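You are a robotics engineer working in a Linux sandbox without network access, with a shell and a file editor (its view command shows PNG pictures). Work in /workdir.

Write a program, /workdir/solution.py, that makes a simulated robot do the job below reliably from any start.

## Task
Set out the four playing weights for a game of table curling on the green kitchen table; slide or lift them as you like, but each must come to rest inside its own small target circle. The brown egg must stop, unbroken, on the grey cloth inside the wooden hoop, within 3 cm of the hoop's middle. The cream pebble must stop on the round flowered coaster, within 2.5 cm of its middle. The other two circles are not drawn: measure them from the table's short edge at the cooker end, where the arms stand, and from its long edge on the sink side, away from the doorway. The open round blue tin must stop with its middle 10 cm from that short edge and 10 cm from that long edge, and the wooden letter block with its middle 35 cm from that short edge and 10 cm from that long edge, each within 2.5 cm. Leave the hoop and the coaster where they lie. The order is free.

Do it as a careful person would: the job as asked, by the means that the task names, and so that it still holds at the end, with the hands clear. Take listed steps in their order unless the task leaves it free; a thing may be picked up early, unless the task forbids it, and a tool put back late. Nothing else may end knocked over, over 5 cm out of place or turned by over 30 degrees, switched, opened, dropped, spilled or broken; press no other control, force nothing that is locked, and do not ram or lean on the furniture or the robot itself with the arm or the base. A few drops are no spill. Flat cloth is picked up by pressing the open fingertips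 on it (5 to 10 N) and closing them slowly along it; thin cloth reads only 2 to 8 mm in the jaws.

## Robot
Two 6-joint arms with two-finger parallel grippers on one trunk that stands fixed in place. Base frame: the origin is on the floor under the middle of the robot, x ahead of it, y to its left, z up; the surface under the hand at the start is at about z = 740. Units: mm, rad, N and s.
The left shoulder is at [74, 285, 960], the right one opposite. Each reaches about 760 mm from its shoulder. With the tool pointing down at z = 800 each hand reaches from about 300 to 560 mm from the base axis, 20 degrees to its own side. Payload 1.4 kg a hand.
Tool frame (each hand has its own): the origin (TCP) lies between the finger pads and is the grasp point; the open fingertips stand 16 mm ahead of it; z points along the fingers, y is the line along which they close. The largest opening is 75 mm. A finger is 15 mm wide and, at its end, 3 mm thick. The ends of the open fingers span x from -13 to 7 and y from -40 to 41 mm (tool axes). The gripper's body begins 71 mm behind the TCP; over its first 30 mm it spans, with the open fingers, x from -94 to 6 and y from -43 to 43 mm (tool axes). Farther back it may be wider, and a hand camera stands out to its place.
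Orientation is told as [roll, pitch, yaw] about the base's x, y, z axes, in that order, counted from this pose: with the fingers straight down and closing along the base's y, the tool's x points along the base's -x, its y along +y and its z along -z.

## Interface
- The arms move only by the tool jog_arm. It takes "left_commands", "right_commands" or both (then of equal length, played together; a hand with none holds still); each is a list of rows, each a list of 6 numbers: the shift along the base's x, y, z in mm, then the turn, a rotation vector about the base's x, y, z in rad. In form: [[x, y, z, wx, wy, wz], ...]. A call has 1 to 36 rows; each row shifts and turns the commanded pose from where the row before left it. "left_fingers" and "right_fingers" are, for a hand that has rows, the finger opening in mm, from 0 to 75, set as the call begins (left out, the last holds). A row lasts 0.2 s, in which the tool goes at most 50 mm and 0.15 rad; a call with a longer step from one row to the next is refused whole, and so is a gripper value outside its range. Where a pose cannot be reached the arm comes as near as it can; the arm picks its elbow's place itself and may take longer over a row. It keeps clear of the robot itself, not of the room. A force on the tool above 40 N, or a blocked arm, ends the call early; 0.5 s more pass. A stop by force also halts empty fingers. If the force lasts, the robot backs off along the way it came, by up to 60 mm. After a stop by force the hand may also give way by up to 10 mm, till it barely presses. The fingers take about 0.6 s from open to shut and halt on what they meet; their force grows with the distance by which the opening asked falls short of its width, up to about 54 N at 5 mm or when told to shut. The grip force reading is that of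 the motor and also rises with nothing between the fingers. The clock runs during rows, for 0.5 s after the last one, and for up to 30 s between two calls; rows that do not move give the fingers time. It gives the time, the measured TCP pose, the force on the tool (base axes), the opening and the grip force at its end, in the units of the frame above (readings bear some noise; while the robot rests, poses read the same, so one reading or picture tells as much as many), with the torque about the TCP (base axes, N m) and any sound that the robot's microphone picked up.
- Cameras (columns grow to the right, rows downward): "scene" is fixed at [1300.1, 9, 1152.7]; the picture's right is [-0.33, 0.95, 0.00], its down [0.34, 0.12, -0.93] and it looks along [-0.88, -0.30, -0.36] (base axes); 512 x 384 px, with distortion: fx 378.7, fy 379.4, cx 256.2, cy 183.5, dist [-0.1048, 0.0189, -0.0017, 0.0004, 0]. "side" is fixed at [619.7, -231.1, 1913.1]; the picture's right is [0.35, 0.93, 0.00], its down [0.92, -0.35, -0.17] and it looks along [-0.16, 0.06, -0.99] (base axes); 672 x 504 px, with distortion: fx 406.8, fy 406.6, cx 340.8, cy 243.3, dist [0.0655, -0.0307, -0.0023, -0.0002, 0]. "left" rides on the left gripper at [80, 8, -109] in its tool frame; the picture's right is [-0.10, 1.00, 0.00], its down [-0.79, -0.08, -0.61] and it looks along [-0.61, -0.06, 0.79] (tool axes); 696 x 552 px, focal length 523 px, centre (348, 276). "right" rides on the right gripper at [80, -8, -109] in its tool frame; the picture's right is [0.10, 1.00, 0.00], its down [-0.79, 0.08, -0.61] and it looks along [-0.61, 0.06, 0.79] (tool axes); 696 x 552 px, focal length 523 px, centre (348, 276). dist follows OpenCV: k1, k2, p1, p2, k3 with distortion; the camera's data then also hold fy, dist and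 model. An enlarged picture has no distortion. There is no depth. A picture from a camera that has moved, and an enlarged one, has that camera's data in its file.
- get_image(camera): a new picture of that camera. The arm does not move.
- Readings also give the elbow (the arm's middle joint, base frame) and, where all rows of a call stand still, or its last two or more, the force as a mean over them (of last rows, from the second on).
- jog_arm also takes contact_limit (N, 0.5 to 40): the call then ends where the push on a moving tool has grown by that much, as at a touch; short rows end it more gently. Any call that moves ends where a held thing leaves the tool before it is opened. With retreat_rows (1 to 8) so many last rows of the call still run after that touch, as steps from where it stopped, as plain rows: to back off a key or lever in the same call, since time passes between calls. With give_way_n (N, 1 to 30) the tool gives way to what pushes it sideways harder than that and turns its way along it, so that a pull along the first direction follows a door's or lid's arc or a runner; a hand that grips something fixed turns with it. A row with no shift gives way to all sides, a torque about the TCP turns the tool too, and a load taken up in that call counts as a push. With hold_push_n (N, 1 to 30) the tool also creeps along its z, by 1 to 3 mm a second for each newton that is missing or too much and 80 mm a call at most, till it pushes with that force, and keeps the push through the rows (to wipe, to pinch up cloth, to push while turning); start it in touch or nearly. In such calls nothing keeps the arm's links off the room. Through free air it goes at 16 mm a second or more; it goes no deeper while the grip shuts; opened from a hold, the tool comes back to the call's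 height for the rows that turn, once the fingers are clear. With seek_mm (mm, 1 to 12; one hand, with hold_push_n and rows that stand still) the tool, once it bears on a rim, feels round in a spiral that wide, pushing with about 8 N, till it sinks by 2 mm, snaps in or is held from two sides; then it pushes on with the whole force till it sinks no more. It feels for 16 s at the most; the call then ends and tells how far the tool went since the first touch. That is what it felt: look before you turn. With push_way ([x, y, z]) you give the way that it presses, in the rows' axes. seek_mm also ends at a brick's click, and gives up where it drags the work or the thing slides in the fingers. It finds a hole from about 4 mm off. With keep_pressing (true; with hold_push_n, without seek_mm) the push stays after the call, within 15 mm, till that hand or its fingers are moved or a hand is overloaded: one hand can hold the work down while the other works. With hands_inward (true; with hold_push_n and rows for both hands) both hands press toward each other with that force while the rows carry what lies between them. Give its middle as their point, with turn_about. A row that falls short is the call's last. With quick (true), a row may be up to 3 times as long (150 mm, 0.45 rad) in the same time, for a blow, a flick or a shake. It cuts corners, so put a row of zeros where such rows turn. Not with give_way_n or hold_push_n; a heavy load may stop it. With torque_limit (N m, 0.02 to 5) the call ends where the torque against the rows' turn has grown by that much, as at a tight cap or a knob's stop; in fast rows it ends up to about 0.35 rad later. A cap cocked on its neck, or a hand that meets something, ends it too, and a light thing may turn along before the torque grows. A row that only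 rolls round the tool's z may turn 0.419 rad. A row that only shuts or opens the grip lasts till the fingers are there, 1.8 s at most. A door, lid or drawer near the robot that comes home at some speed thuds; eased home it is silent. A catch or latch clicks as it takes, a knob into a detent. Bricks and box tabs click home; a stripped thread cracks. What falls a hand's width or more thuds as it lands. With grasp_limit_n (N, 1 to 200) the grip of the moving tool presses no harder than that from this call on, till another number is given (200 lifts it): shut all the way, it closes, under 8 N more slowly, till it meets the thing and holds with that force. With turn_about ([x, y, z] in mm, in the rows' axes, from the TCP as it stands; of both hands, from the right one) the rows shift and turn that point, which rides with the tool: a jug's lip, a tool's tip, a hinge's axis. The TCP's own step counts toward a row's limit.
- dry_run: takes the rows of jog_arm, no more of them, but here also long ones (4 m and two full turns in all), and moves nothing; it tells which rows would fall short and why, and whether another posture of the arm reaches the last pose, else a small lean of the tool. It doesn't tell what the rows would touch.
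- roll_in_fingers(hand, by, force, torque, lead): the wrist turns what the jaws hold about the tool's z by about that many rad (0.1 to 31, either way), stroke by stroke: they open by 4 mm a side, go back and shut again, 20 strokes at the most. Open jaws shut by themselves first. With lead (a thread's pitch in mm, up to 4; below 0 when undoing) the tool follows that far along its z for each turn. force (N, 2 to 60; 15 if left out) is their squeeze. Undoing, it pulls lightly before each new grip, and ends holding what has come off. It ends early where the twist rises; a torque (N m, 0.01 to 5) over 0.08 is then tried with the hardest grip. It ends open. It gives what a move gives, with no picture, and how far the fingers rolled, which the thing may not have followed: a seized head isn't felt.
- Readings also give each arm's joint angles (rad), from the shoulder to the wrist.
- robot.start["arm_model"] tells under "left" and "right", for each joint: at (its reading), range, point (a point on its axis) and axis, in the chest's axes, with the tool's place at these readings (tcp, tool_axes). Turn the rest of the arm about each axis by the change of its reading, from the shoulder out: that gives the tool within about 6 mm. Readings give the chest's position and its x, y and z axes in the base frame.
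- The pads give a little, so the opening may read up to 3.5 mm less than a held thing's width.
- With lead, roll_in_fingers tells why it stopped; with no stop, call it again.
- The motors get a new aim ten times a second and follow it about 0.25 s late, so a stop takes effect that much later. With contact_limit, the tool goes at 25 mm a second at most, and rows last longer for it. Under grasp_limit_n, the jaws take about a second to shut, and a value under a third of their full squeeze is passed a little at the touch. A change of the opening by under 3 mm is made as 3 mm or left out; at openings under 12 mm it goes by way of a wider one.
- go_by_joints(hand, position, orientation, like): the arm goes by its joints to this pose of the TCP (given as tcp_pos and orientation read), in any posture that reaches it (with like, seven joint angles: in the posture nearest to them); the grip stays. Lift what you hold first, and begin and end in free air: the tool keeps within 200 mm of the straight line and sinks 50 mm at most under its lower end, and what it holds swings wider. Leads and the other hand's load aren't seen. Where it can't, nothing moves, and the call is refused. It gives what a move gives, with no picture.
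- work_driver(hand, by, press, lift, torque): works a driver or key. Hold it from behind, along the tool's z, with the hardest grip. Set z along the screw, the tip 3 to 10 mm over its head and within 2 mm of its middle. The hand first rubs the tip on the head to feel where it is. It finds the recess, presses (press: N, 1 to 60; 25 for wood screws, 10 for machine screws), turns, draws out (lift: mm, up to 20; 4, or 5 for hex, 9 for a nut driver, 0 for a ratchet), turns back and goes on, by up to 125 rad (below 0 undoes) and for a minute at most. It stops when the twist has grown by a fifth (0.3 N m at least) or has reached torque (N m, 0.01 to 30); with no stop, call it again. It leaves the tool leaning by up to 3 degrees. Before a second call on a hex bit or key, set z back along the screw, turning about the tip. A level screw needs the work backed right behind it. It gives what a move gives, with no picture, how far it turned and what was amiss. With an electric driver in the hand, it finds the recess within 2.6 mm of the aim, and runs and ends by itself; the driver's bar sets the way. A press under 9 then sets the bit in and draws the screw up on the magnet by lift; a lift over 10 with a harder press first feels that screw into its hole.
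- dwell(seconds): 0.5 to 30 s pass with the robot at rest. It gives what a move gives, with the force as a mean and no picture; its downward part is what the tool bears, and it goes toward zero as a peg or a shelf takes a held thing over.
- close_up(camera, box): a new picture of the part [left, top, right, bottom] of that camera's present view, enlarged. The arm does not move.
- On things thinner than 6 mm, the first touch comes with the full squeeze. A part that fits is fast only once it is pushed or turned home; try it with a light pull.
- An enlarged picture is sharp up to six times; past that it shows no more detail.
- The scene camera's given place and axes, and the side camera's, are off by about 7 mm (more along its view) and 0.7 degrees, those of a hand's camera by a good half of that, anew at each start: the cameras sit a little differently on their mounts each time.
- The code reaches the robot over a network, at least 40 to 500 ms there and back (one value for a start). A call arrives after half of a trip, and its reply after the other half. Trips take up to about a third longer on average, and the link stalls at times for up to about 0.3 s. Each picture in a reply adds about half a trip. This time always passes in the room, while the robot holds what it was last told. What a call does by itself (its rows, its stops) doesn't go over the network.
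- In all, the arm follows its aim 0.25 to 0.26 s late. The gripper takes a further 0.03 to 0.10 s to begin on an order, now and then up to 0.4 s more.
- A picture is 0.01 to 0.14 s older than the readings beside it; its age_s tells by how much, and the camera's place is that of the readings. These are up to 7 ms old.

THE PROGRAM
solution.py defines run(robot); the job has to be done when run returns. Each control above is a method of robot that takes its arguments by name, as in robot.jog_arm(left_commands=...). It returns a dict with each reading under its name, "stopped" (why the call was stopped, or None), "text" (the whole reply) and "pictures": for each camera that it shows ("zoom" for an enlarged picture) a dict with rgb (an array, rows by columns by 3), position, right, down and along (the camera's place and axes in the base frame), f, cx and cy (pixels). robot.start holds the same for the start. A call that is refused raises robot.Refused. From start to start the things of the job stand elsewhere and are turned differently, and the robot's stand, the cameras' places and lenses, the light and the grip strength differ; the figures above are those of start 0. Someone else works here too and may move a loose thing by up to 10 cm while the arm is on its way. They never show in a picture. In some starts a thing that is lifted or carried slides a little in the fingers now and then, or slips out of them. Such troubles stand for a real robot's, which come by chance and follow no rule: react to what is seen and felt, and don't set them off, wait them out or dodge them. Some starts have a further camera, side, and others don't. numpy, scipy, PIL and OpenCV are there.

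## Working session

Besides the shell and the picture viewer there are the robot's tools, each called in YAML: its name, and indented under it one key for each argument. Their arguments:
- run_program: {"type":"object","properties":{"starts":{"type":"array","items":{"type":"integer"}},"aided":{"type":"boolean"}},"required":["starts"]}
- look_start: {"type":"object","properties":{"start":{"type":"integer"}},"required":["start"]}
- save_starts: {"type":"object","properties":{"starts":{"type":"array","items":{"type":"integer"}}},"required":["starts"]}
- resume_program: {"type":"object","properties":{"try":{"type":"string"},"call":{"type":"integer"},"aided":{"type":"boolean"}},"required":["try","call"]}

Start 0 reads:
time: 0.0
left_tcp_pos: [272.1, 30.8, 940.1]
left_orientation: [0.0, -0.009, -0.003]
left_ft_force: [-0.3, 0.4, 0.7]
left_ft_torque: [-0.03, 0.0, -0.01]
left_grip_width: 75.0
left_gripper_force: 0.0
left_joint angles: [0.813, 0.384, 0.0, 1.522, 1.229, 1.576, 0.808]
left_elbow: [141.9, 214.1, 1205.2]
right_tcp_pos: [343.3, -269.6, 939.7]
right_orientation: [0.007, -0.005, 0.0]
right_ft_force: [-0.6, 0.2, 0.2]
right_ft_torque: [0.04, 0.02, 0.01]
right_grip_width: 75.0
right_gripper_force: 0.0
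right_joint angles: [0.089, 0.222, 0.0, 1.738, 1.176, 1.564, 0.089]
right_elbow: [138.1, -292.9, 1217.9]
chest position: [-0.0, -0.0, 960.0]
chest axes: [[1.0, 0.0, 0.0], [0.0, 1.0, 0.0], [0.0, 0.0, 1.0]]
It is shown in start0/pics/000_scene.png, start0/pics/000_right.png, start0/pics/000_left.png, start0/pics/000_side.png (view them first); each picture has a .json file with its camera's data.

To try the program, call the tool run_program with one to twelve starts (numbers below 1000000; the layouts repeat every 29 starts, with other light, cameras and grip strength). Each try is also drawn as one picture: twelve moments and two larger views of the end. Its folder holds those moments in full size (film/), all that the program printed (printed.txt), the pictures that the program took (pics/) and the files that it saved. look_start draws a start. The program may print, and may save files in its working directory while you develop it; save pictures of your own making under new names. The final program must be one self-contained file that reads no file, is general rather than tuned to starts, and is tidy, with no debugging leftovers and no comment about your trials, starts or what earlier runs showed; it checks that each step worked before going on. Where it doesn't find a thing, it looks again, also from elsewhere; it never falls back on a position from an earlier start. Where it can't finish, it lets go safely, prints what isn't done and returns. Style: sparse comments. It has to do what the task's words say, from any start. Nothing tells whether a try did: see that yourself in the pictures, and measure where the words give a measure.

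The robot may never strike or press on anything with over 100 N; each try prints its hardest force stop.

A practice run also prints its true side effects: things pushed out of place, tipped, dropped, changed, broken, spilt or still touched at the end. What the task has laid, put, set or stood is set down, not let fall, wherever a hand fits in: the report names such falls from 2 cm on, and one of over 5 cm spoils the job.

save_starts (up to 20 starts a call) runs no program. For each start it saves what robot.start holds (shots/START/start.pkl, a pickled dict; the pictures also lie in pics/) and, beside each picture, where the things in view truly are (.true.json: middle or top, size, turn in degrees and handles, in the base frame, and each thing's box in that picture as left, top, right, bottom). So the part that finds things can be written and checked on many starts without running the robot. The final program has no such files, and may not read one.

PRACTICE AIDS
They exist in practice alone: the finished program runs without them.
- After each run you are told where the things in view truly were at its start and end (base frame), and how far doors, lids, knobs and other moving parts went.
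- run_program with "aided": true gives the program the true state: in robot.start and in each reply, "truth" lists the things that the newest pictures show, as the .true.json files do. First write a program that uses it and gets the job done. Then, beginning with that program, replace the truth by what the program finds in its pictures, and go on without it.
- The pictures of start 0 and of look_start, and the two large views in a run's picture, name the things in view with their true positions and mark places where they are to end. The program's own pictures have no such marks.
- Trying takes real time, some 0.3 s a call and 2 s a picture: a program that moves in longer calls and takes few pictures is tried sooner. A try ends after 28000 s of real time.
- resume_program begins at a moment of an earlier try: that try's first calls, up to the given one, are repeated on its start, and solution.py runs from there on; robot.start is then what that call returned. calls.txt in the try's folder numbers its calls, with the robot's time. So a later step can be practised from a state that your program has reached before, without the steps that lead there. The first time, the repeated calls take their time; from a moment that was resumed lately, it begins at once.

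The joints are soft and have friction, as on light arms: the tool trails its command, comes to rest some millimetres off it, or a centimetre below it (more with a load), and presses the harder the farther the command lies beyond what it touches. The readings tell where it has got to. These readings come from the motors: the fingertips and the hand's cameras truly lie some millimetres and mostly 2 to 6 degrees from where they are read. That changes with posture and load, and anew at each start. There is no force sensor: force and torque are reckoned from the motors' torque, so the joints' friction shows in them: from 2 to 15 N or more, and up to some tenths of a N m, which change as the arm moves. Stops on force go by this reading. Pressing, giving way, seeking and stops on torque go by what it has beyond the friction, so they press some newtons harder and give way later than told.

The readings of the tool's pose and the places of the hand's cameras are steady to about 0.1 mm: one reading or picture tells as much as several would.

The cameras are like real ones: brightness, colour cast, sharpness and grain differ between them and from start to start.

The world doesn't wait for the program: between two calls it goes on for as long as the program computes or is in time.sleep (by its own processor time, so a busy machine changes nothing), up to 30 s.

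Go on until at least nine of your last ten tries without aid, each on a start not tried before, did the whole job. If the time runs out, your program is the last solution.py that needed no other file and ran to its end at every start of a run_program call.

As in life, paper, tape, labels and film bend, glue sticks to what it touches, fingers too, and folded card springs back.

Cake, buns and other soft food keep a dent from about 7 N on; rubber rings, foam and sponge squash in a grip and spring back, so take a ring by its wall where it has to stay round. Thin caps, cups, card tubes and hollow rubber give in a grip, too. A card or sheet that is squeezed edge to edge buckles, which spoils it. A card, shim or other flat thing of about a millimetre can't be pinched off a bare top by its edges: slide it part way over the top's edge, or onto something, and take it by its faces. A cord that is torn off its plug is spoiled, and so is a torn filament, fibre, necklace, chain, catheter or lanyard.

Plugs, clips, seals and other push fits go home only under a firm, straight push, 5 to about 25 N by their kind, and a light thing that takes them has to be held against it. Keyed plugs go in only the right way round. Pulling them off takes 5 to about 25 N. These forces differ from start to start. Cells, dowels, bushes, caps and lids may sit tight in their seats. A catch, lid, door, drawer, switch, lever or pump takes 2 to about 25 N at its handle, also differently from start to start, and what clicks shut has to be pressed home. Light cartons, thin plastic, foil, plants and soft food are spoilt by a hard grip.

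```bash
cd /workdir; ls -laR . | head -50; cat start0/pics/*.json
```

```text
.:
total 16
drwxr-xr-x  4 agent agent 4096 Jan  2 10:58 .
drwxr-xr-x 22 root  root  4096 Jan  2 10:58 ..
drwxr-xr-x  2 agent agent 4096 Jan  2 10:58 pics
drwxr-xr-x  3 agent agent 4096 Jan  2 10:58 start0

./pics:
total 8
drwxr-xr-x 2 agent agent 4096 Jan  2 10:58 .
drwxr-xr-x 4 agent agent 4096 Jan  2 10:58 ..

./start0:
total 12
drwxr-xr-x 3 agent agent 4096 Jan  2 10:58 .
drwxr-xr-x 4 agent agent 4096 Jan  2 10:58 ..
drwxr-xr-x 2 agent agent 4096 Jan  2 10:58 pics

./start0/pics:
total 1624
drwxr-xr-x 2 agent agent   4096 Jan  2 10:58 .
drwxr-xr-x 3 agent agent   4096 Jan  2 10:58 ..
-rw-r--r-- 1 agent agent    195 Jan  1  1970 000_left.json
-rw-r--r-- 1 agent agent 439529 Jan  1  1970 000_left.png
-rw-r--r-- 1 agent agent    194 Jan  1  1970 000_right.json
-rw-r--r-- 1 agent agent 439048 Jan  1  1970 000_right.png
-rw-r--r-- 1 agent agent    273 Jan  1  1970 000_scene.json
-rw-r--r-- 1 agent agent 277817 Jan  1  1970 000_scene.png
-rw-r--r-- 1 agent agent    275 Jan  1  1970 000_side.json
-rw-r--r-- 1 agent agent 471581 Jan  1  1970 000_side.png
{"position": [190.9, 38.6, 1048.2], "right": [0.1025, 0.9947, -0.0007], "down": [0.781, -0.0801, 0.6194], "along": [0.6161, -0.0641, -0.785], "f": 523.4, "cx": 348.0, "cy": 276.0, "age_s": 0.034}{"position": [262.5, -277.3, 1049.2], "right": [-0.096, 0.9953, 0.0058], "down": [0.7839, 0.072, 0.6168], "along": [0.6134, 0.0638, -0.7872], "f": 523.4, "cx": 348.0, "cy": 276.0, "age_s": 0.03}{"position": [1300.1, 9.0, 1152.7], "right": [-0.326, 0.9454, 0.0], "down": [0.3357, 0.1158, -0.9348], "along": [-0.8838, -0.3048, -0.3551], "f": 378.7, "cx": 256.2, "cy": 183.5, "fy": 379.4, "dist": [-0.1048, 0.0189, -0.0017, 0.0004, 0], "model": "radial", "age_s":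 0.021}{"position": [619.7, -231.1, 1913.1], "right": [0.3549, 0.9349, 0.0], "down": [0.921, -0.3496, -0.1721], "along": [-0.1609, 0.0611, -0.9851], "f": 406.8, "cx": 340.8, "cy": 243.3, "fy": 406.6, "dist": [0.0655, -0.0307, -0.0023, -0.0002, 0], "model": "radial", "age_s": 0.025}
```

View /workdir/start0/pics/000_scene.png

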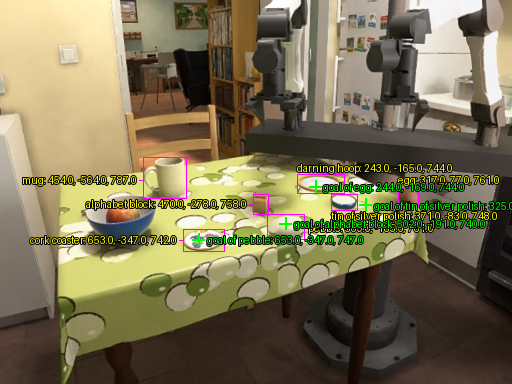

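View /workdir/start0/pics/000_side.png

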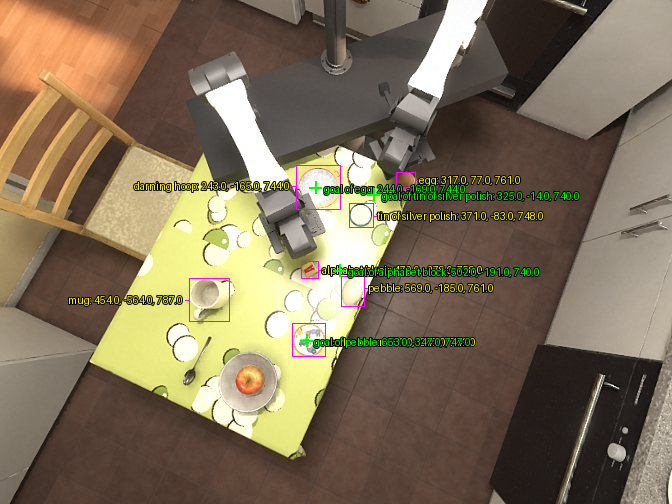

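View /workdir/start0/pics/000_left.png

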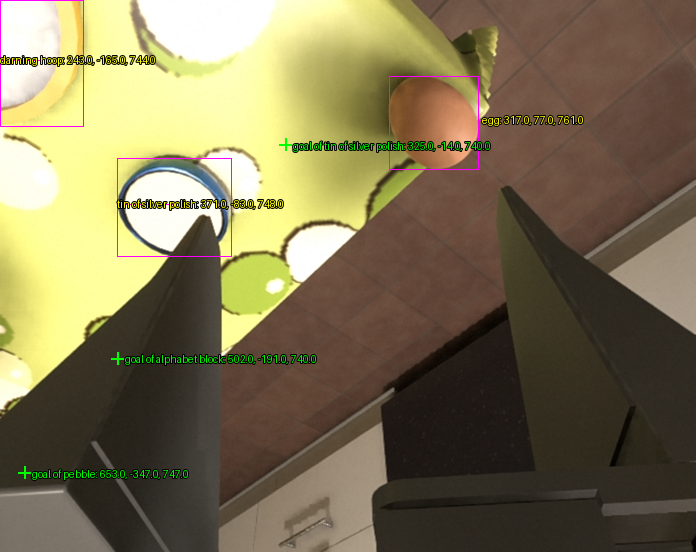

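View /workdir/start0/pics/000_right.png

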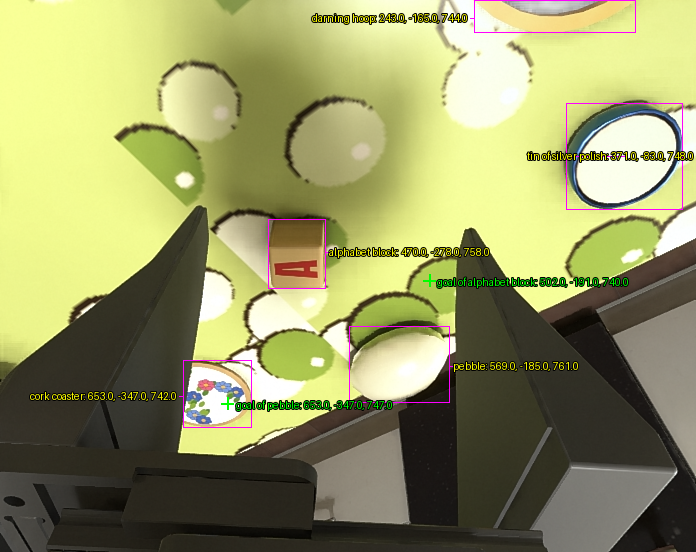

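save_starts:
  starts: [0,1,2,3,4,5,6,7,8,9,10,11,12,13,14,15,16,17,18,19]

```text
shots/0: start.pkl, pics/000_scene.true.json, pics/000_right.true.json, pics/000_left.true.json, pics/000_side.true.json
shots/1: start.pkl, pics/000_scene.true.json, pics/000_right.true.json, pics/000_left.true.json, pics/000_side.true.json
shots/2: start.pkl, pics/000_scene.true.json, pics/000_right.true.json, pics/000_left.true.json, pics/000_side.true.json
shots/3: start.pkl, pics/000_scene.true.json, pics/000_right.true.json, pics/000_left.true.json, pics/000_side.true.json
shots/4: start.pkl, pics/000_scene.true.json, pics/000_right.true.json, pics/000_left.true.json, pics/000_side.true.json
shots/5: start.pkl, pics/000_scene.true.json, pics/000_right.true.json, pics/000_left.true.json, pics/000_side.true.json
shots/6: start.pkl, pics/000_scene.true.json, pics/000_right.true.json, pics/000_left.true.json, pics/000_side.true.json
shots/7: start.pkl, pics/000_scene.true.json, pics/000_right.true.json, pics/000_left.true.json, pics/000_side.true.json
shots/8: start.pkl, pics/000_scene.true.json, pics/000_right.true.json, pics/000_left.true.json, pics/000_side.true.json
shots/9: start.pkl, pics/000_scene.true.json, pics/000_right.true.json, pics/000_left.true.json, pics/000_side.true.json
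shots/10: start.pkl, pics/000_scene.true.json, pics/000_right.true.json, pics/000_left.true.json, pics/000_side.true.json
shots/11: start.pkl, pics/000_scene.true.json, pics/000_right.true.json, pics/000_left.true.json, pics/000_side.true.json
shots/12: start.pkl, pics/000_scene.true.json, pics/000_right.true.json, pics/000_left.true.json, pics/000_side.true.json
shots/13: start.pkl, pics/000_scene.true.json, pics/000_right.true.json, pics/000_left.true.json, pics/000_side.true.json
shots/14: start.pkl, pics/000_scene.true.json, pics/000_right.true.json, pics/000_left.true.json, pics/000_side.true.json
shots/15: start.pkl, pics/000_scene.true.json, pics/000_right.true.json, pics/000_left.true.json, pics/000_side.true.json
shots/16: start.pkl, pics/000_scene.true.json, pics/000_right.true.json, pics/000_left.true.json, pics/000_side.true.json
shots/17: start.pkl, pics/000_scene.true.json, pics/000_right.true.json, pics/000_left.true.json, pics/000_side.true.json
shots/18: start.pkl, pics/000_scene.true.json, pics/000_right.true.json, pics/000_left.true.json, pics/000_side.true.json
shots/19: start.pkl, pics/000_scene.true.json, pics/000_right.true.json, pics/000_left.true.json, pics/000_side.true.json
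```

```bash
cd /workdir; ls -R shots/0; cat shots/0/pics/000_scene.true.json; echo; cat shots/0/pics/000_side.true.json; echo; python3 -c "
import pickle,pprint
d=pickle.load(open('shots/0/start.pkl','rb'))
for k,v in d.items():
    if k=='pictures':
        for c,p in v.items(): print(c,{a:(b if a!='rgb' else b.shape) for a,b in p.items()})
    else: print(k,v)
"; nproc; free -g; python3 -c "import sys,cv2,scipy,numpy;print(sys.version,cv2.__version__,scipy.__version__,numpy.__version__)"; pip list 2>/dev/null
```

```text
shots/0:
pics
start.pkl

shots/0/pics:
000_left.json
000_left.png
000_left.true.json
000_right.json
000_right.png
000_right.true.json
000_scene.json
000_scene.png
000_scene.true.json
000_side.json
000_side.png
000_side.true.json
{"time_s": 0.0, "things": [{"name": "egg", "centre": [317.0, 77.0, 761.0], "size": [56.0, 43.0, 42.0], "yaw": -141.0, "tilt": 0, "foot_top_z": [740.0, 782.0], "box": [398, 189, 418, 207]}, {"name": "darning hoop", "centre": [243.0, -165.0, 744.0], "size": [132.0, 139.0, 8.0], "yaw": -165.0, "tilt": 0, "foot_top_z": [740.0, 748.0], "box": [297, 174, 344, 193]}, {"name": "pebble", "centre": [569.0, -185.0, 761.0], "size": [90.0, 60.0, 43.0], "yaw": -45.0, "tilt": 0, "foot_top_z": [740.0, 783.0], "box": [267, 214, 304, 239]}, {"name": "cork coaster", "centre": [653.0, -347.0, 742.0], "size": [90.0, 90.0, 4.0], "yaw": -23.0, "tilt": 0, "foot_top_z": [740.0, 744.0], "box": [183, 229, 224, 251]}, {"name": "tin of silver polish", "centre": [371.0, -83.0, 748.0], "size": [66.0, 66.0, 16.0], "yaw": 31.0, "tilt": 0, "foot_top_z": [740.0, 756.0], "box": [331, 194, 357, 210]}, {"name": "kitchen table", "top": [407.0, -407.0, 740.0], "size": [800.0, 560.0], "yaw": -45.0}, {"name": "alphabet block", "centre": [470.0, -278.0, 758.0], "size":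 [36.0, 36.0, 36.0], "yaw": -171.0, "tilt": 0, "foot_top_z": [740.0, 776.0], "box": [253, 194, 268, 214]}, {"name": "mug", "centre": [454.0, -564.0, 787.0], "size": [116.0, 78.0, 95.0], "yaw": -45.0, "tilt": 0, "foot_top_z": [740.0, 835.0], "handles": [[492.0, -602.0, 795.0]], "box": [143, 157, 186, 198]}]}
{"time_s": 0.0, "things": [{"name": "egg", "centre": [317.0, 77.0, 761.0], "size": [56.0, 43.0, 42.0], "yaw": -141.0, "tilt": 0, "foot_top_z": [740.0, 782.0], "box": [396, 172, 415, 188]}, {"name": "darning hoop", "centre": [243.0, -165.0, 744.0], "size": [132.0, 139.0, 8.0], "yaw": -165.0, "tilt": 0, "foot_top_z": [740.0, 748.0], "box": [296, 165, 340, 209]}, {"name": "pebble", "centre": [569.0, -185.0, 761.0], "size": [90.0, 60.0, 43.0], "yaw": -45.0, "tilt": 0, "foot_top_z": [740.0, 783.0], "box": [341, 276, 364, 306]}, {"name": "cork coaster", "centre": [653.0, -347.0, 742.0], "size": [90.0, 90.0, 4.0], "yaw": -23.0, "tilt": 0, "foot_top_z": [740.0, 744.0], "box": [292, 323, 325, 356]}, {"name": "tin of silver polish", "centre": [371.0, -83.0, 748.0], "size": [66.0, 66.0, 16.0], "yaw": 31.0, "tilt": 0, "foot_top_z": [740.0, 756.0], "box": [349, 203, 373, 227]}, {"name": "kitchen table", "top": [407.0, -407.0, 740.0], "size": [800.0, 560.0], "yaw": -45.0}, {"name": "alphabet block", "centre": [470.0, -278.0, 758.0], "size": [36.0, 36.0, 36.0], "yaw": -171.0, "tilt": 0, "foot_top_z": [740.0, 776.0], "box": [301, 261, 318, 278]}, {"name": "mug", "centre": [454.0, -564.0, 787.0], "size": [116.0, 78.0, 95.0], "yaw": -45.0, "tilt": 0, "foot_top_z": [740.0, 835.0], "handles": [[492.0, -602.0, 795.0]], "box": [189, 278, 229, 321]}]}
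stopped None
text time: 0.0
left_tcp_pos: [272.1, 30.8, 940.1]
left_orientation: [0.0, -0.009, -0.003]
left_ft_force: [-0.3, 0.4, 0.7]
left_ft_torque: [-0.03, 0.0, -0.01]
left_grip_width: 75.0
left_gripper_force: 0.0
left_joint angles: [0.813, 0.384, 0.0, 1.522, 1.229, 1.576, 0.808]
left_elbow: [141.9, 214.1, 1205.2]
right_tcp_pos: [343.3, -269.6, 939.7]
right_orientation: [0.007, -0.005, 0.0]
right_ft_force: [-0.6, 0.2, 0.2]
right_ft_torque: [0.04, 0.02, 0.01]
right_grip_width: 75.0
right_gripper_force: 0.0
right_joint angles: [0.089, 0.222, 0.0, 1.738, 1.176, 1.564, 0.089]
right_elbow: [138.1, -292.9, 1217.9]
chest position: [-0.0, -0.0, 960.0]
chest axes: [[1.0, 0.0, 0.0], [0.0, 1.0, 0.0], [0.0, 0.0, 1.0]]
time 0.0
left_tcp_pos [272.1, 30.8, 940.1]
left_orientation [0.0, -0.009, -0.003]
left_ft_force [-0.3, 0.4, 0.7]
left_ft_torque [-0.03, 0.0, -0.01]
left_grip_width 75.0
left_gripper_force 0.0
left_joint angles [0.813, 0.384, 0.0, 1.522, 1.229, 1.576, 0.808]
left_elbow [141.9, 214.1, 1205.2]
right_tcp_pos [343.3, -269.6, 939.7]
right_orientation [0.007, -0.005, 0.0]
right_ft_force [-0.6, 0.2, 0.2]
right_ft_torque [0.04, 0.02, 0.01]
right_grip_width 75.0
right_gripper_force 0.0
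right_joint angles [0.089, 0.222, 0.0, 1.738, 1.176, 1.564, 0.089]
right_elbow [138.1, -292.9, 1217.9]
chest position [-0.0, -0.0, 960.0]
chest axes [[1.0, 0.0, 0.0], [0.0, 1.0, 0.0], [0.0, 0.0, 1.0]]
scene {'position': array([1300.1,    9. , 1152.7]), 'right': array([-0.326 ,  0.9454,  0.    ]), 'down': array([ 0.3357,  0.1158, -0.9348]), 'along': array([-0.8838, -0.3048, -0.3551]), 'f': 378.7, 'cx': 256.2, 'cy': 183.5, 'fy': 379.4, 'dist': array([-0.1048,  0.0189, -0.0017,  0.0004,  0.    ]), 'model': 'radial', 'age_s': 0.021, 'rgb': (384, 512, 3)}
right {'position': array([ 262.5, -277.3, 1049.2]), 'right': array([-0.096 ,  0.9953,  0.0058]), 'down': array([0.7839, 0.072 , 0.6168]), 'along': array([ 0.6134,  0.0638, -0.7872]), 'f': 523.4, 'cx': 348.0, 'cy': 276.0, 'age_s': 0.03, 'rgb': (552, 696, 3)}
left {'position': array([ 190.9,   38.6, 1048.2]), 'right': array([ 1.025e-01,  9.947e-01, -7.000e-04]), 'down': array([ 0.781 , -0.0801,  0.6194]), 'along': array([ 0.6161, -0.0641, -0.785 ]), 'f': 523.4, 'cx': 348.0, 'cy': 276.0, 'age_s': 0.034, 'rgb': (552, 696, 3)}
side {'position': array([ 619.7, -231.1, 1913.1]), 'right': array([0.3549, 0.9349, 0.    ]), 'down': array([ 0.921 , -0.3496, -0.1721]), 'along': array([-0.1609,  0.0611, -0.9851]), 'f': 406.8, 'cx': 340.8, 'cy': 243.3, 'fy': 406.6, 'dist': array([ 0.0655, -0.0307, -0.0023, -0.0002,  0.    ]), 'model': 'radial', 'age_s': 0.025, 'rgb': (504, 672, 3)}
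arm_model {'left': {'at': [0.81297, 0.38415, 0.0, 1.52175, 1.22924, 1.57638, 0.80896], 'range': [[-2.58309, 3.01942], [-1.53589, 2.05949], [0.0, 0.0], [0.03491, 3.05433], [-1.53589, 1.53589], [0.03491, 3.10669], [-2.05949, 2.05949]], 'point': [[60.0, 300.0, -40.9], [73.7, 285.5, 0.0], [73.7, 285.5, 0.0], [141.7, 213.6, 244.8], [314.3, 31.2, 220.8], [341.8, 2.2, 147.1], [315.0, 30.8, 111.6]], 'axis': [[0.0, 0.0, -1.0], [0.7264, 0.6873, 0.0], [0.0, 0.0, 0.0], [0.7264, 0.6873, 0.0], [0.7264, 0.6873, 0.0], [0.6873, -0.7264, 0.0064], [-0.0085, 0.0008, 1.0]], 'slides': [False, False, False, False, False, False, False], 'tcp': [272.1, 30.9, -19.8], 'tool_axes': [[-1.0, 0.0041, -0.0085], [0.0041, 1.0, -0.0007], [0.0085, -0.0008, -1.0]]}, 'right': {'at': [0.08936, 0.22218, 0.0, 1.73765, 1.1767, 1.56399, 0.08971], 'range': [[-2.58309, 3.01942], [-1.53589, 2.05949], [0.0, 0.0], [0.03491, 3.05433], [-1.53589, 1.53589], [0.03491, 3.10669], [-2.05949, 2.05949]], 'point': [[60.0, -300.0, -40.9], [79.9, -298.2, 0.0], [79.9, -298.2, 0.0], [137.9, -293.0, 257.5], [386.3, -270.7, 220.1], [426.0, -267.2, 146.3], [386.8, -270.5, 110.8]], 'axis': [[0.0, 0.0, 1.0], [-0.0893, 0.996, 0.0], [0.0, 0.0, 0.0], [-0.0893, 0.996, 0.0], [-0.0893, 0.996, 0.0], [-0.996, -0.0892, -0.0051], [0.0045, 0.0072, -1.0]], 'slides': [False, False, False, False, False, False, False], 'tcp': [343.4, -269.5, -20.4], 'tool_axes': [[-1.0, 0.0003, -0.0045], [0.0003, 1.0, 0.0072], [0.0045, 0.0072, -1.0]]}}
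2
               total        used        free      shared  buff/cache   available
Mem:               3           0           3           0           0           3
Swap:              0           0           0
3.13.15 (main, Aug  5 2026, 12:25:43) [GCC 15.3.0] 4.12.0 1.16.1 2.3.5
```

save_starts:
  starts: [20,21,22,23,24,25,26,27,28,29,30,31,32,33,34,35,36,37,38,39]

```text
shots/20: start.pkl, pics/000_scene.true.json, pics/000_right.true.json, pics/000_left.true.json, pics/000_side.true.json
shots/21: start.pkl, pics/000_scene.true.json, pics/000_right.true.json, pics/000_left.true.json, pics/000_side.true.json
shots/22: start.pkl, pics/000_scene.true.json, pics/000_right.true.json, pics/000_left.true.json, pics/000_side.true.json
shots/23: start.pkl, pics/000_scene.true.json, pics/000_right.true.json, pics/000_left.true.json, pics/000_side.true.json
shots/24: start.pkl, pics/000_scene.true.json, pics/000_right.true.json, pics/000_left.true.json, pics/000_side.true.json
shots/25: start.pkl, pics/000_scene.true.json, pics/000_right.true.json, pics/000_left.true.json, pics/000_side.true.json
shots/26: start.pkl, pics/000_scene.true.json, pics/000_right.true.json, pics/000_left.true.json, pics/000_side.true.json
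shots/27: start.pkl, pics/000_scene.true.json, pics/000_right.true.json, pics/000_left.true.json, pics/000_side.true.json
shots/28: start.pkl, pics/000_scene.true.json, pics/000_right.true.json, pics/000_left.true.json, pics/000_side.true.json
shots/29: start.pkl, pics/000_scene.true.json, pics/000_right.true.json, pics/000_left.true.json, pics/000_side.true.json
shots/30: start.pkl, pics/000_scene.true.json, pics/000_right.true.json, pics/000_left.true.json, pics/000_side.true.json
shots/31: start.pkl, pics/000_scene.true.json, pics/000_right.true.json, pics/000_left.true.json, pics/000_side.true.json
shots/32: start.pkl, pics/000_scene.true.json, pics/000_right.true.json, pics/000_left.true.json, pics/000_side.true.json
shots/33: start.pkl, pics/000_scene.true.json, pics/000_right.true.json, pics/000_left.true.json, pics/000_side.true.json
shots/34: start.pkl, pics/000_scene.true.json, pics/000_right.true.json, pics/000_left.true.json, pics/000_side.true.json
shots/35: start.pkl, pics/000_scene.true.json, pics/000_right.true.json, pics/000_left.true.json, pics/000_side.true.json
shots/36: start.pkl, pics/000_scene.true.json, pics/000_right.true.json, pics/000_left.true.json, pics/000_side.true.json
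shots/37: start.pkl, pics/000_scene.true.json, pics/000_right.true.json, pics/000_left.true.json, pics/000_side.true.json
shots/38: start.pkl, pics/000_scene.true.json, pics/000_right.true.json, pics/000_left.true.json, pics/000_side.true.json
shots/39: start.pkl, pics/000_scene.true.json, pics/000_right.true.json, pics/000_left.true.json, pics/000_side.true.json
```

```bash
cd /workdir; cat > tools_common.py <<'E'
import pickle,json,numpy as np,glob,os,cv2
def load(s):
    d=pickle.load(open(f'shots/{s}/start.pkl','rb'))
    T={}
    for f in glob.glob(f'shots/{s}/pics/*.true.json'):
        for t in json.load(open(f))['things']:
            T[t['name']]=t
    return d,T
E
python3 -c "
from tools_common import *
for s in range(20):
    d,T=load(s)
    print(s,list(d['pictures']),d['left_tcp_pos'],d['right_tcp_pos'],d['pictures']['scene']['position'],d['pictures']['scene']['along'],d['pictures']['scene']['f'])
    for n in sorted(T):
        t=T[n]; print('    ',n,t.get('centre',t.get('top')),t['size'],t['yaw'],t.get('tilt'))
"
```

```text
0 ['scene', 'right', 'left', 'side'] [272.1, 30.8, 940.1] [343.3, -269.6, 939.7] [1300.1    9.  1152.7] [-0.8838 -0.3048 -0.3551] 378.7
     alphabet block [470.0, -278.0, 758.0] [36.0, 36.0, 36.0] -171.0 0
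     cork coaster [653.0, -347.0, 742.0] [90.0, 90.0, 4.0] -23.0 0
     darning hoop [243.0, -165.0, 744.0] [132.0, 139.0, 8.0] -165.0 0
     egg [317.0, 77.0, 761.0] [56.0, 43.0, 42.0] -141.0 0
     kitchen table [407.0, -407.0, 740.0] [800.0, 560.0] -45.0 None
     mug [454.0, -564.0, 787.0] [116.0, 78.0, 95.0] -45.0 0
     pebble [569.0, -185.0, 761.0] [90.0, 60.0, 43.0] -45.0 0
     tin of silver polish [371.0, -83.0, 748.0] [66.0, 66.0, 16.0] 31.0 0
1 ['scene', 'right', 'left', 'side'] [285.3, 172.9, 1004.4] [260.6, -71.0, 1007.4] [1004.5  799.4 1122.3] [-0.4418 -0.8316 -0.3366] 398.4
     alphabet block [392.0, 80.0, 758.0] [36.0, 36.0, 36.0] 134.0 0
     cork coaster [655.0, 72.0, 742.0] [90.0, 90.0, 4.0] -154.0 0
     darning hoop [296.0, -146.0, 744.0] [132.0, 139.0, 8.0] -28.0 0
     egg [353.0, 163.0, 761.0] [56.0, 43.0, 42.0] -61.0 0
     kitchen table [625.0, -100.0, 740.0] [800.0, 560.0] 0.0 None
     pebble [517.0, 59.0, 761.0] [90.0, 60.0, 43.0] 0.0 0
     tin of silver polish [479.0, 164.0, 748.0] [66.0, 66.0, 16.0] 70.0 0
2 ['scene', 'right', 'left', 'side'] [364.2, 143.3, 938.5] [298.7, -149.0, 974.7] [ 968.  -980.  1317.1] [-0.3823  0.8301 -0.4059] 422.2
     alphabet block [542.0, -214.0, 758.0] [36.0, 36.0, 36.0] 113.0 0
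     cork coaster [674.0, -154.0, 742.0] [90.0, 90.0, 4.0] 77.0 0
     darning hoop [302.0, -147.0, 744.0] [132.0, 139.0, 8.0] -128.0 0
     egg [252.0, -15.0, 761.0] [56.0, 43.0, 42.0] 172.0 0
     kitchen table [625.0, -150.0, 740.0] [800.0, 560.0] 0.0 None
     pebble [634.0, 128.0, 761.0] [90.0, 60.0, 43.0] 0.0 0
     tin of silver polish [420.0, -2.0, 748.0] [66.0, 66.0, 16.0] -81.0 0
3 ['scene', 'right', 'left', 'side'] [317.5, 106.5, 939.8] [328.7, -217.8, 993.3] [  899.2 -1087.7  1271.7] [-0.3232  0.8736 -0.3638] 430.7
     alphabet block [489.0, -98.0, 758.0] [36.0, 36.0, 36.0] -21.0 0
     cork coaster [578.0, -155.0, 742.0] [90.0, 90.0, 4.0] 88.0 0
     darning hoop [269.0, -305.0, 744.0] [132.0, 139.0, 8.0] 31.0 0
     egg [228.0, -64.0, 761.0] [56.0, 43.0, 42.0] -160.0 0
     kitchen table [625.0, -200.0, 740.0] [800.0, 560.0] 0.0 None
     mug [679.0, -340.0, 787.0] [116.0, 78.0, 95.0] 0.0 0
     pebble [624.0, 80.0, 761.0] [90.0, 60.0, 43.0] 0.0 0
     tin of silver polish [477.0, -9.0, 748.0] [66.0, 66.0, 16.0] 114.0 0
4 ['scene', 'right', 'left', 'side'] [270.3, 44.6, 939.8] [333.5, -263.7, 1022.8] [ 558.3  865.7 1085.2] [-0.0382 -0.9734 -0.2257] 318.1
     alphabet block [478.0, -312.0, 758.0] [36.0, 36.0, 36.0] 6.0 0
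     cork coaster [668.0, -223.0, 742.0] [90.0, 90.0, 4.0] 48.0 0
     darning hoop [286.0, -243.0, 744.0] [132.0, 139.0, 8.0] -140.0 0
     egg [432.0, -189.0, 761.0] [56.0, 43.0, 42.0] 95.0 0
     kitchen table [625.0, -150.0, 740.0] [800.0, 560.0] 0.0 None
     pebble [605.0, -24.0, 761.0] [90.0, 60.0, 43.0] 0.0 0
     tin of silver polish [429.0, 57.0, 748.0] [66.0, 66.0, 16.0] 78.0 0
5 ['scene', 'right', 'left', 'side'] [305.7, 131.9, 966.8] [370.6, -138.6, 939.6] [1223.7  526.9 1177.2] [-0.672  -0.6077 -0.4233] 412.6
     alphabet block [564.0, -54.0, 758.0] [36.0, 36.0, 36.0] 36.0 0
     cork coaster [675.0, -141.0, 742.0] [90.0, 90.0, 4.0] 26.0 0
     darning hoop [315.0, -155.0, 744.0] [132.0, 139.0, 8.0] -85.0 0
     egg [343.0, 26.0, 761.0] [56.0, 43.0, 42.0] 27.0 0
     kitchen table [625.0, -200.0, 740.0] [800.0, 560.0] 0.0 None
     pebble [737.0, 68.0, 761.0] [90.0, 60.0, 43.0] 0.0 0
     tin of silver polish [444.0, 61.0, 748.0] [66.0, 66.0, 16.0] -81.0 0
6 ['scene', 'right', 'left', 'side'] [327.4, 71.8, 939.8] [352.7, -176.3, 939.7] [1360.2  398.1 1082.8] [-0.8407 -0.4338 -0.324 ] 427.1
     alphabet block [508.0, -163.0, 758.0] [36.0, 36.0, 36.0] 152.0 0
     cork coaster [621.0, -151.0, 742.0] [90.0, 90.0, 4.0] 27.0 0
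     darning hoop [343.0, -236.0, 744.0] [132.0, 139.0, 8.0] 11.0 0
     egg [241.0, -77.0, 761.0] [56.0, 43.0, 42.0] 50.0 0
     kitchen table [625.0, -200.0, 740.0] [800.0, 560.0] 0.0 None
     mug [690.0, -340.0, 787.0] [116.0, 78.0, 95.0] 0.0 0
     pebble [475.0, 20.0, 761.0] [90.0, 60.0, 43.0] 0.0 0
     tin of silver polish [358.0, 67.0, 748.0] [66.0, 66.0, 16.0] 141.0 0
7 ['scene', 'right', 'left', 'side'] [295.0, 153.5, 977.1] [316.9, -104.7, 941.0] [1330.8 -748.6 1122.1] [-0.7061  0.6641 -0.2457] 401.9
     alphabet block [446.0, -123.0, 758.0] [36.0, 36.0, 36.0] -66.0 0
     cork coaster [670.0, 60.0, 742.0] [90.0, 90.0, 4.0] 103.0 0
     darning hoop [270.0, -237.0, 744.0] [132.0, 139.0, 8.0] 72.0 0
     egg [215.0, 8.0, 761.0] [56.0, 43.0, 42.0] 146.0 0
     kitchen table [625.0, -150.0, 740.0] [800.0, 560.0] 0.0 None
     pebble [557.0, 29.0, 761.0] [90.0, 60.0, 43.0] 0.0 0
     tin of silver polish [446.0, 55.0, 748.0] [66.0, 66.0, 16.0] -10.0 0
8 ['scene', 'right', 'left', 'side'] [317.3, 235.8, 1000.2] [270.3, -25.3, 973.9] [1163.8 1128.3 1313. ] [-0.482  -0.791  -0.3769] 482.4
     alphabet block [418.0, -39.0, 758.0] [36.0, 36.0, 36.0] -117.0 0
     cork coaster [711.0, 113.0, 742.0] [90.0, 90.0, 4.0] -155.0 0
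     darning hoop [299.0, -137.0, 744.0] [132.0, 139.0, 8.0] -77.0 0
     egg [238.0, 214.0, 761.0] [56.0, 43.0, 42.0] -150.0 0
     kitchen table [625.0, -50.0, 740.0] [800.0, 560.0] 0.0 None
     pebble [533.0, 224.0, 761.0] [90.0, 60.0, 43.0] 0.0 0
     tin of silver polish [339.0, 70.0, 748.0] [66.0, 66.0, 16.0] -85.0 0
9 ['scene', 'right', 'left', 'side'] [292.3, 163.4, 1010.4] [265.5, -464.0, 976.6] [1500.5 -420.4 1066.7] [-0.8902  0.4162 -0.1856] 384.7
     alphabet block [546.0, 8.0, 758.0] [36.0, 36.0, 36.0] 70.0 0
     cork coaster [676.0, 249.0, 742.0] [90.0, 90.0, 4.0] -152.0 0
     darning hoop [600.0, -314.0, 744.0] [132.0, 139.0, 8.0] -169.0 0
     egg [416.0, -173.0, 761.0] [56.0, 43.0, 42.0] 19.0 0
     kitchen table [689.0, 53.0, 740.0] [800.0, 560.0] 45.0 None
     pebble [649.0, 121.0, 761.0] [90.0, 60.0, 43.0] 45.0 0
     tin of silver polish [429.0, 9.0, 748.0] [66.0, 66.0, 16.0] 30.0 0
10 ['scene', 'right', 'left', 'side'] [353.0, 179.1, 940.4] [305.9, -129.8, 983.4] [1417.5 -493.  1263.7] [-0.7834  0.48   -0.3948] 432.1
     alphabet block [498.0, -179.0, 758.0] [36.0, 36.0, 36.0] 108.0 0
     cork coaster [682.0, -60.0, 742.0] [90.0, 90.0, 4.0] 170.0 0
     darning hoop [307.0, -187.0, 744.0] [132.0, 139.0, 8.0] 1.0 0
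     egg [363.0, 13.0, 761.0] [56.0, 43.0, 42.0] 170.0 0
     kitchen table [625.0, -100.0, 740.0] [800.0, 560.0] 0.0 None
     pebble [591.0, 104.0, 761.0] [90.0, 60.0, 43.0] 0.0 0
     tin of silver polish [361.0, 98.0, 748.0] [66.0, 66.0, 16.0] 168.0 0
11 ['scene', 'right', 'left', 'side'] [256.2, 91.6, 1015.6] [325.8, -221.0, 973.7] [1132.5  612.8 1265.6] [-0.5912 -0.6178 -0.5185] 401.5
     alphabet block [458.0, -212.0, 758.0] [36.0, 36.0, 36.0] -39.0 0
     cork coaster [603.0, -157.0, 742.0] [90.0, 90.0, 4.0] -105.0 0
     darning hoop [295.0, -277.0, 744.0] [132.0, 139.0, 8.0] -70.0 0
     egg [348.0, 57.0, 761.0] [56.0, 43.0, 42.0] -7.0 0
     kitchen table [625.0, -150.0, 740.0] [800.0, 560.0] 0.0 None
     pebble [488.0, -115.0, 761.0] [90.0, 60.0, 43.0] 0.0 0
     tin of silver polish [483.0, 95.0, 748.0] [66.0, 66.0, 16.0] 61.0 0
12 ['scene', 'right', 'left', 'side'] [300.4, 144.8, 1016.3] [352.3, -170.6, 939.5] [1130.   814.8 1201.2] [-0.6466 -0.6943 -0.316 ] 403.0
     alphabet block [625.0, 3.0, 758.0] [36.0, 36.0, 36.0] 96.0 0
     apple [430.0, 410.0, 781.0] [75.0, 75.0, 65.0] 90.0 0
     cereal bowl [430.0, 410.0, 774.0] [150.0, 148.0, 68.0] 90.0 0
     cork coaster [368.0, 216.0, 742.0] [90.0, 90.0, 4.0] 139.0 0
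     darning hoop [533.0, -199.0, 744.0] [132.0, 139.0, 8.0] 111.0 0
     egg [375.0, -220.0, 761.0] [56.0, 43.0, 42.0] -33.0 0
     kitchen table [550.0, 125.0, 740.0] [800.0, 560.0] 90.0 None
     pebble [470.0, 152.0, 761.0] [90.0, 60.0, 43.0] 90.0 0
     tin of silver polish [347.0, 17.0, 748.0] [66.0, 66.0, 16.0] -152.0 0
13 ['scene', 'right', 'left', 'side'] [307.2, 128.8, 1002.0] [259.8, -85.7, 986.5] [1695.3 -811.9 1166.9] [-0.8064  0.5516 -0.2131] 482.4
     alphabet block [387.0, 26.0, 758.0] [36.0, 36.0, 36.0] 70.0 0
     cork coaster [726.0, -43.0, 742.0] [90.0, 90.0, 4.0] -166.0 0
     darning hoop [321.0, -143.0, 744.0] [132.0, 139.0, 8.0] 4.0 0
     egg [351.0, 108.0, 761.0] [56.0, 43.0, 42.0] -46.0 0
     kitchen table [625.0, -150.0, 740.0] [800.0, 560.0] 0.0 None
     pebble [610.0, 13.0, 761.0] [90.0, 60.0, 43.0] 0.0 0
     tin of silver polish [463.0, 139.0, 748.0] [66.0, 66.0, 16.0] -92.0 0
14 ['scene', 'right', 'left', 'side'] [268.3, 45.2, 940.6] [346.0, -305.4, 964.0] [1599.2  584.6 1313.3] [-0.8079 -0.4334 -0.3993] 482.4
     alphabet block [502.0, -241.0, 758.0] [36.0, 36.0, 36.0] -113.0 0
     cork coaster [702.0, -81.0, 742.0] [90.0, 90.0, 4.0] 126.0 0
     darning hoop [257.0, -300.0, 744.0] [132.0, 139.0, 8.0] 9.0 0
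     egg [419.0, -192.0, 761.0] [56.0, 43.0, 42.0] -113.0 0
     kitchen table [625.0, -200.0, 740.0] [800.0, 560.0] 0.0 None
     pebble [508.0, -169.0, 761.0] [90.0, 60.0, 43.0] 0.0 0
     tin of silver polish [416.0, -75.0, 748.0] [66.0, 66.0, 16.0] 53.0 0
15 ['scene', 'right', 'left', 'side'] [320.3, 89.5, 940.3] [325.3, -222.6, 991.8] [ 799.8  818.4 1145.9] [-0.2671 -0.9035 -0.3351] 339.6
     alphabet block [485.0, -245.0, 758.0] [36.0, 36.0, 36.0] 9.0 0
     cork coaster [639.0, -161.0, 742.0] [90.0, 90.0, 4.0] -149.0 0
     darning hoop [327.0, -271.0, 744.0] [132.0, 139.0, 8.0] 114.0 0
     egg [341.0, -50.0, 761.0] [56.0, 43.0, 42.0] 8.0 0
     kitchen table [625.0, -150.0, 740.0] [800.0, 560.0] 0.0 None
     pebble [556.0, 49.0, 761.0] [90.0, 60.0, 43.0] 0.0 0
     tin of silver polish [396.0, 47.0, 748.0] [66.0, 66.0, 16.0] 26.0 0
16 ['scene', 'right', 'left', 'side'] [289.6, 164.6, 994.3] [253.5, -97.0, 1008.1] [1083.8  773.9 1150.8] [-0.4778 -0.7991 -0.3649] 406.3
     alphabet block [486.0, -10.0, 758.0] [36.0, 36.0, 36.0] 12.0 0
     cork coaster [717.0, 107.0, 742.0] [90.0, 90.0, 4.0] 106.0 0
     darning hoop [446.0, -130.0, 744.0] [132.0, 139.0, 8.0] -106.0 0
     egg [320.0, 44.0, 761.0] [56.0, 43.0, 42.0] -158.0 0
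     kitchen table [675.0, -100.0, 740.0] [800.0, 560.0] 0.0 None
     pebble [571.0, 89.0, 761.0] [90.0, 60.0, 43.0] 0.0 0
     tin of silver polish [356.0, 142.0, 748.0] [66.0, 66.0, 16.0] -88.0 0
17 ['scene', 'right', 'left', 'side'] [371.4, 266.9, 939.7] [253.7, -96.6, 1008.2] [1344.5 -698.  1105. ] [-0.6946  0.6846 -0.221 ] 386.2
     alphabet block [537.0, 37.0, 758.0] [36.0, 36.0, 36.0] -172.0 0
     cork coaster [647.0, -18.0, 742.0] [90.0, 90.0, 4.0] 135.0 0
     darning hoop [315.0, -77.0, 744.0] [132.0, 139.0, 8.0] 176.0 0
     egg [298.0, 123.0, 761.0] [56.0, 43.0, 42.0] 104.0 0
     kitchen table [675.0, -100.0, 740.0] [800.0, 560.0] 0.0 None
     pebble [728.0, 164.0, 761.0] [90.0, 60.0, 43.0] 0.0 0
     tin of silver polish [416.0, 68.0, 748.0] [66.0, 66.0, 16.0] 162.0 0
18 ['scene', 'right', 'left', 'side'] [328.0, 66.4, 940.6] [320.5, -229.1, 939.2] [ 212.6  769.1 1276.9] [ 0.3044 -0.8615 -0.4063] 359.8
     alphabet block [501.0, -198.0, 758.0] [36.0, 36.0, 36.0] 45.0 0
     cork coaster [718.0, -202.0, 742.0] [90.0, 90.0, 4.0] 92.0 0
     darning hoop [274.0, -325.0, 744.0] [132.0, 139.0, 8.0] 31.0 0
     egg [315.0, 18.0, 761.0] [56.0, 43.0, 42.0] -59.0 0
     kitchen table [625.0, -150.0, 740.0] [800.0, 560.0] 0.0 None
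     pebble [597.0, -102.0, 761.0] [90.0, 60.0, 43.0] 0.0 0
     tin of silver polish [581.0, 61.0, 748.0] [66.0, 66.0, 16.0] -89.0 0
19 ['scene', 'right', 'left', 'side'] [349.9, 182.9, 939.1] [271.1, -41.8, 939.5] [1149.8 -912.  1173.3] [-0.4988  0.8241 -0.2684] 403.5
     alphabet block [455.0, -117.0, 758.0] [36.0, 36.0, 36.0] -122.0 0
     cork coaster [700.0, 104.0, 742.0] [90.0, 90.0, 4.0] -54.0 0
     darning hoop [332.0, -65.0, 744.0] [132.0, 139.0, 8.0] 82.0 0
     egg [281.0, 143.0, 761.0] [56.0, 43.0, 42.0] -21.0 0
     kitchen table [675.0, -100.0, 740.0] [800.0, 560.0] 0.0 None
     pebble [474.0, 176.0, 761.0] [90.0, 60.0, 43.0] 0.0 0
     tin of silver polish [420.0, 75.0, 748.0] [66.0, 66.0, 16.0] -69.0 0
```

```bash
cd /workdir; python3 -c "
from tools_common import *
for s in range(20,40):
    d,T=load(s)
    print(s,list(d['pictures']),d['left_tcp_pos'],d['right_tcp_pos'],d['pictures']['scene']['position'],d['pictures']['side']['position'] if 'side' in d['pictures'] else None)
    print('   ',' | '.join(f\"{n.split()[-1]} {[int(x) for x in T[n].get('centre',T[n].get('top'))[:2]]} {int(T[n]['yaw'])}\" for n in sorted(T)))
for cam in ['scene','side','left','right']:
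  for k in range(0,40,12):
    ims=[]
    for s in range(k,min(40,k+12)):
        d,T=load(s)
        im=d['pictures'][cam]['rgb'].copy() if cam in d['pictures'] else np.zeros((384,512,3),np.uint8)
        im=cv2.resize(im,(512,384),interpolation=cv2.INTER_AREA)
        cv2.putText(im,str(s),(5,25),0,0.8,(255,0,255),2)
        ims.append(im)
    while len(ims)<12: ims.append(np.zeros_like(ims[0]))
    M=np.vstack([np.hstack(ims[i:i+4]) for i in (0,4,8)])
    cv2.imwrite(f'pics/m_{cam}_{k}.png',M[...,::-1])
"
```

```text
20 ['scene', 'right', 'left', 'side'] [325.0, 71.7, 940.6] [295.8, -557.6, 940.6] [ 983.5 -898.7 1065.2] [ 565.5 -248.8 1916. ]
    block [525, 81] 25 | apple [430, 410] 90 | bowl [430, 410] 90 | coaster [454, 220] 0 | hoop [628, -227] 106 | egg [475, -284] 179 | table [550, 125] 90 | pebble [446, 117] 90 | polish [313, -190] -157
21 ['scene', 'right', 'left', 'side'] [321.4, 87.9, 964.4] [329.7, -216.6, 966.1] [1027.1 -679.4 1150.3] [ 745.6  396.  1838.1]
    block [586, -105] -46 | apple [430, 410] 90 | bowl [430, 410] 90 | coaster [587, 319] -30 | hoop [727, -189] 139 | egg [407, -253] -19 | table [550, 125] 90 | pebble [543, 27] 90 | polish [399, -100] 133
22 ['scene', 'right', 'left', 'side'] [367.4, 139.4, 939.8] [311.0, -119.1, 989.2] [  897.7 -1037.9  1336.5] [ 647.7 -132.2 1961.6]
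    block [569, -171] -2 | coaster [667, -104] -135 | hoop [412, -255] -89 | egg [265, -33] -147 | table [675, -150] 0 | pebble [666, 106] 0 | polish [416, 120] -83
23 ['scene', 'right', 'left', 'side'] [261.2, 76.4, 983.0] [343.0, -194.5, 939.5] [ 931.7 1130.8 1240. ] [ 899.1 -348.1 1853. ]
    block [487, -218] 93 | coaster [635, -108] -2 | hoop [313, -278] -48 | egg [307, -28] -62 | table [625, -150] 0 | pebble [649, 11] 0 | polish [461, -32] -131
24 ['scene', 'right', 'left', 'side'] [363.3, 151.1, 939.7] [257.1, -86.6, 1014.9] [ -37.7 -978.7 1099.2] [ 691.9  -20.7 1943.4]
    block [353, -26] -172 | coaster [699, 109] -19 | hoop [402, -168] -5 | egg [281, 60] 82 | table [675, -150] 0 | pebble [532, 98] 0 | polish [373, 92] -93
25 ['scene', 'right', 'left', 'side'] [293.8, 331.4, 1004.7] [271.7, 29.6, 939.5] [1004.1 -651.9 1088.7] [ 819.6   41.2 1886.9]
    block [344, 223] 150 | coaster [632, 499] 83 | hoop [422, 37] 64 | egg [259, 195] -26 | table [619, 336] 45 | pebble [441, 364] 45 | polish [355, 317] -139
26 ['scene', 'right', 'left', 'side'] [264.6, 70.5, 1009.1] [300.7, -143.1, 1012.7] [1330.1 -691.7 1192.9] [ 617.5 -409.  1890.2]
    block [451, -143] 166 | coaster [632, -136] 174 | hoop [293, -225] -26 | egg [399, -41] 166 | table [625, -100] 0 | pebble [565, 7] 0 | polish [435, 76] 58
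27 ['scene', 'right', 'left', 'side'] [369.4, 142.9, 941.5] [291.5, -162.0, 990.0] [1668.1  559.9 1256.1] [ 733.5  -36.4 2267.8]
    block [535, -43] 105 | coaster [640, -54] 83 | hoop [333, -191] 164 | egg [305, -63] -154 | table [625, -150] 0 | pebble [445, -54] 0 | polish [382, 46] 120
28 ['scene', 'right', 'left', 'side'] [303.0, 138.6, 999.2] [311.9, -110.6, 979.8] [1340.7 -661.9 1205. ] [ 857.2 -296.8 1880.3]
    block [490, 16] 48 | coaster [708, -18] 71 | hoop [398, -156] -143 | egg [236, 143] 20 | table [625, -100] 0 | pebble [664, 163] 0 | polish [294, 57] 69
29 ['scene', 'right', 'left', 'side'] [271.7, 34.3, 940.0] [302.7, -252.4, 1012.2] [1246.8   50.7 1270.6] [ 481.3 -228.3 2295.7]
    block [470, -278] -171 | coaster [653, -347] -23 | hoop [243, -165] -165 | egg [317, 77] -141 | table [407, -407] -45 | mug [454, -564] -45 | pebble [569, -185] -45 | polish [371, -83] 31
30 ['scene', 'right', 'left', 'side'] [353.4, 248.8, 966.3] [322.0, -79.9, 939.3] [1168.1 -822.5 1142.1] [ 702.3 -124.6 1908.8]
    block [392, 80] 134 | coaster [655, 72] -154 | hoop [296, -146] -28 | egg [353, 163] -61 | table [625, -100] 0 | pebble [517, 59] 0 | polish [479, 164] 70
31 ['scene', 'right', 'left', 'side'] [261.3, 72.4, 974.2] [304.6, -134.4, 997.1] [ 933.9  756.5 1244. ] [ 774.7  -32.2 1911.8]
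    block [542, -214] 113 | coaster [674, -154] 77 | hoop [302, -147] -128 | egg [252, -15] 172 | table [625, -150] 0 | pebble [634, 128] 0 | polish [420, -2] -81
32 ['scene', 'right', 'left', 'side'] [263.9, 63.1, 1001.2] [299.3, -146.6, 964.8] [1447.5  791.3 1251.1] [ 690.8 -130.  2295.2]
    block [489, -98] -21 | coaster [578, -155] 88 | hoop [269, -305] 31 | egg [228, -64] -160 | table [625, -200] 0 | mug [679, -340] 0 | pebble [624, 80] 0 | polish [477, -9] 114
33 ['scene', 'right', 'left', 'side'] [323.3, 88.4, 939.7] [299.3, -255.5, 971.1] [1388.9  396.9 1096.1] [ 959.  -350.4 2206.4]
    block [478, -312] 6 | coaster [668, -223] 48 | hoop [286, -243] -140 | egg [432, -189] 95 | table [625, -150] 0 | pebble [605, -24] 0 | polish [429, 57] 78
34 ['scene', 'right', 'left', 'side'] [362.3, 149.3, 940.3] [254.8, -95.3, 1009.4] [1515.  -363.6 1093.2] [ 876.6 -152.3 1867.1]
    block [564, -54] 36 | coaster [675, -141] 26 | hoop [315, -155] -85 | egg [343, 26] 27 | table [625, -200] 0 | pebble [737, 68] 0 | polish [444, 61] -81
35 ['scene', 'right', 'left', 'side'] [328.0, 59.0, 941.0] [329.1, -217.0, 989.0] [1314.5 -707.8 1319.4] [ 855.1 -229.9 2259.2]
    block [508, -163] 152 | coaster [621, -151] 27 | hoop [343, -236] 11 | egg [241, -77] 50 | table [625, -200] 0 | mug [690, -340] 0 | pebble [475, 20] 0 | polish [358, 67] 141
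36 ['scene', 'right', 'left', 'side'] [257.8, 86.2, 996.0] [352.2, -177.6, 939.2] [1028.3  723.7 1200.5] [ 602.8 -427.9 1930.1]
    block [446, -123] -66 | coaster [670, 60] 103 | hoop [270, -237] 72 | egg [215, 8] 146 | table [625, -150] 0 | mug [729, -290] 0 | pebble [557, 29] 0 | polish [446, 55] -10
37 ['scene', 'right', 'left', 'side'] [385.4, 279.2, 939.1] [267.0, -44.1, 939.8] [1161.1 -797.6 1161.4] [ 722.8  -14.8 1928.3]
    block [418, -39] -117 | coaster [711, 113] -155 | hoop [299, -137] -77 | egg [238, 214] -150 | table [625, -50] 0 | pebble [533, 224] 0 | polish [339, 70] -85
38 ['scene', 'right', 'left', 'side'] [347.9, 188.8, 940.3] [303.5, -138.0, 964.9] [1492.4  367.8 1270. ] [ 804.1  147.8 1894.5]
    block [546, 8] 70 | coaster [676, 249] -152 | hoop [600, -314] -169 | egg [416, -173] 19 | table [689, 53] 45 | pebble [649, 121] 45 | polish [429, 9] 30
39 ['scene', 'right', 'left', 'side'] [378.0, 204.1, 940.6] [376.4, -178.1, 939.6] [ 769.8  902.1 1053.8] [ 525.3  173.7 1901.9]
    block [498, -179] 108 | coaster [682, -60] 170 | hoop [307, -187] 1 | egg [363, 13] 170 | table [625, -100] 0 | mug [770, -317] 0 | pebble [591, 104] 0 | polish [361, 98] 168
```

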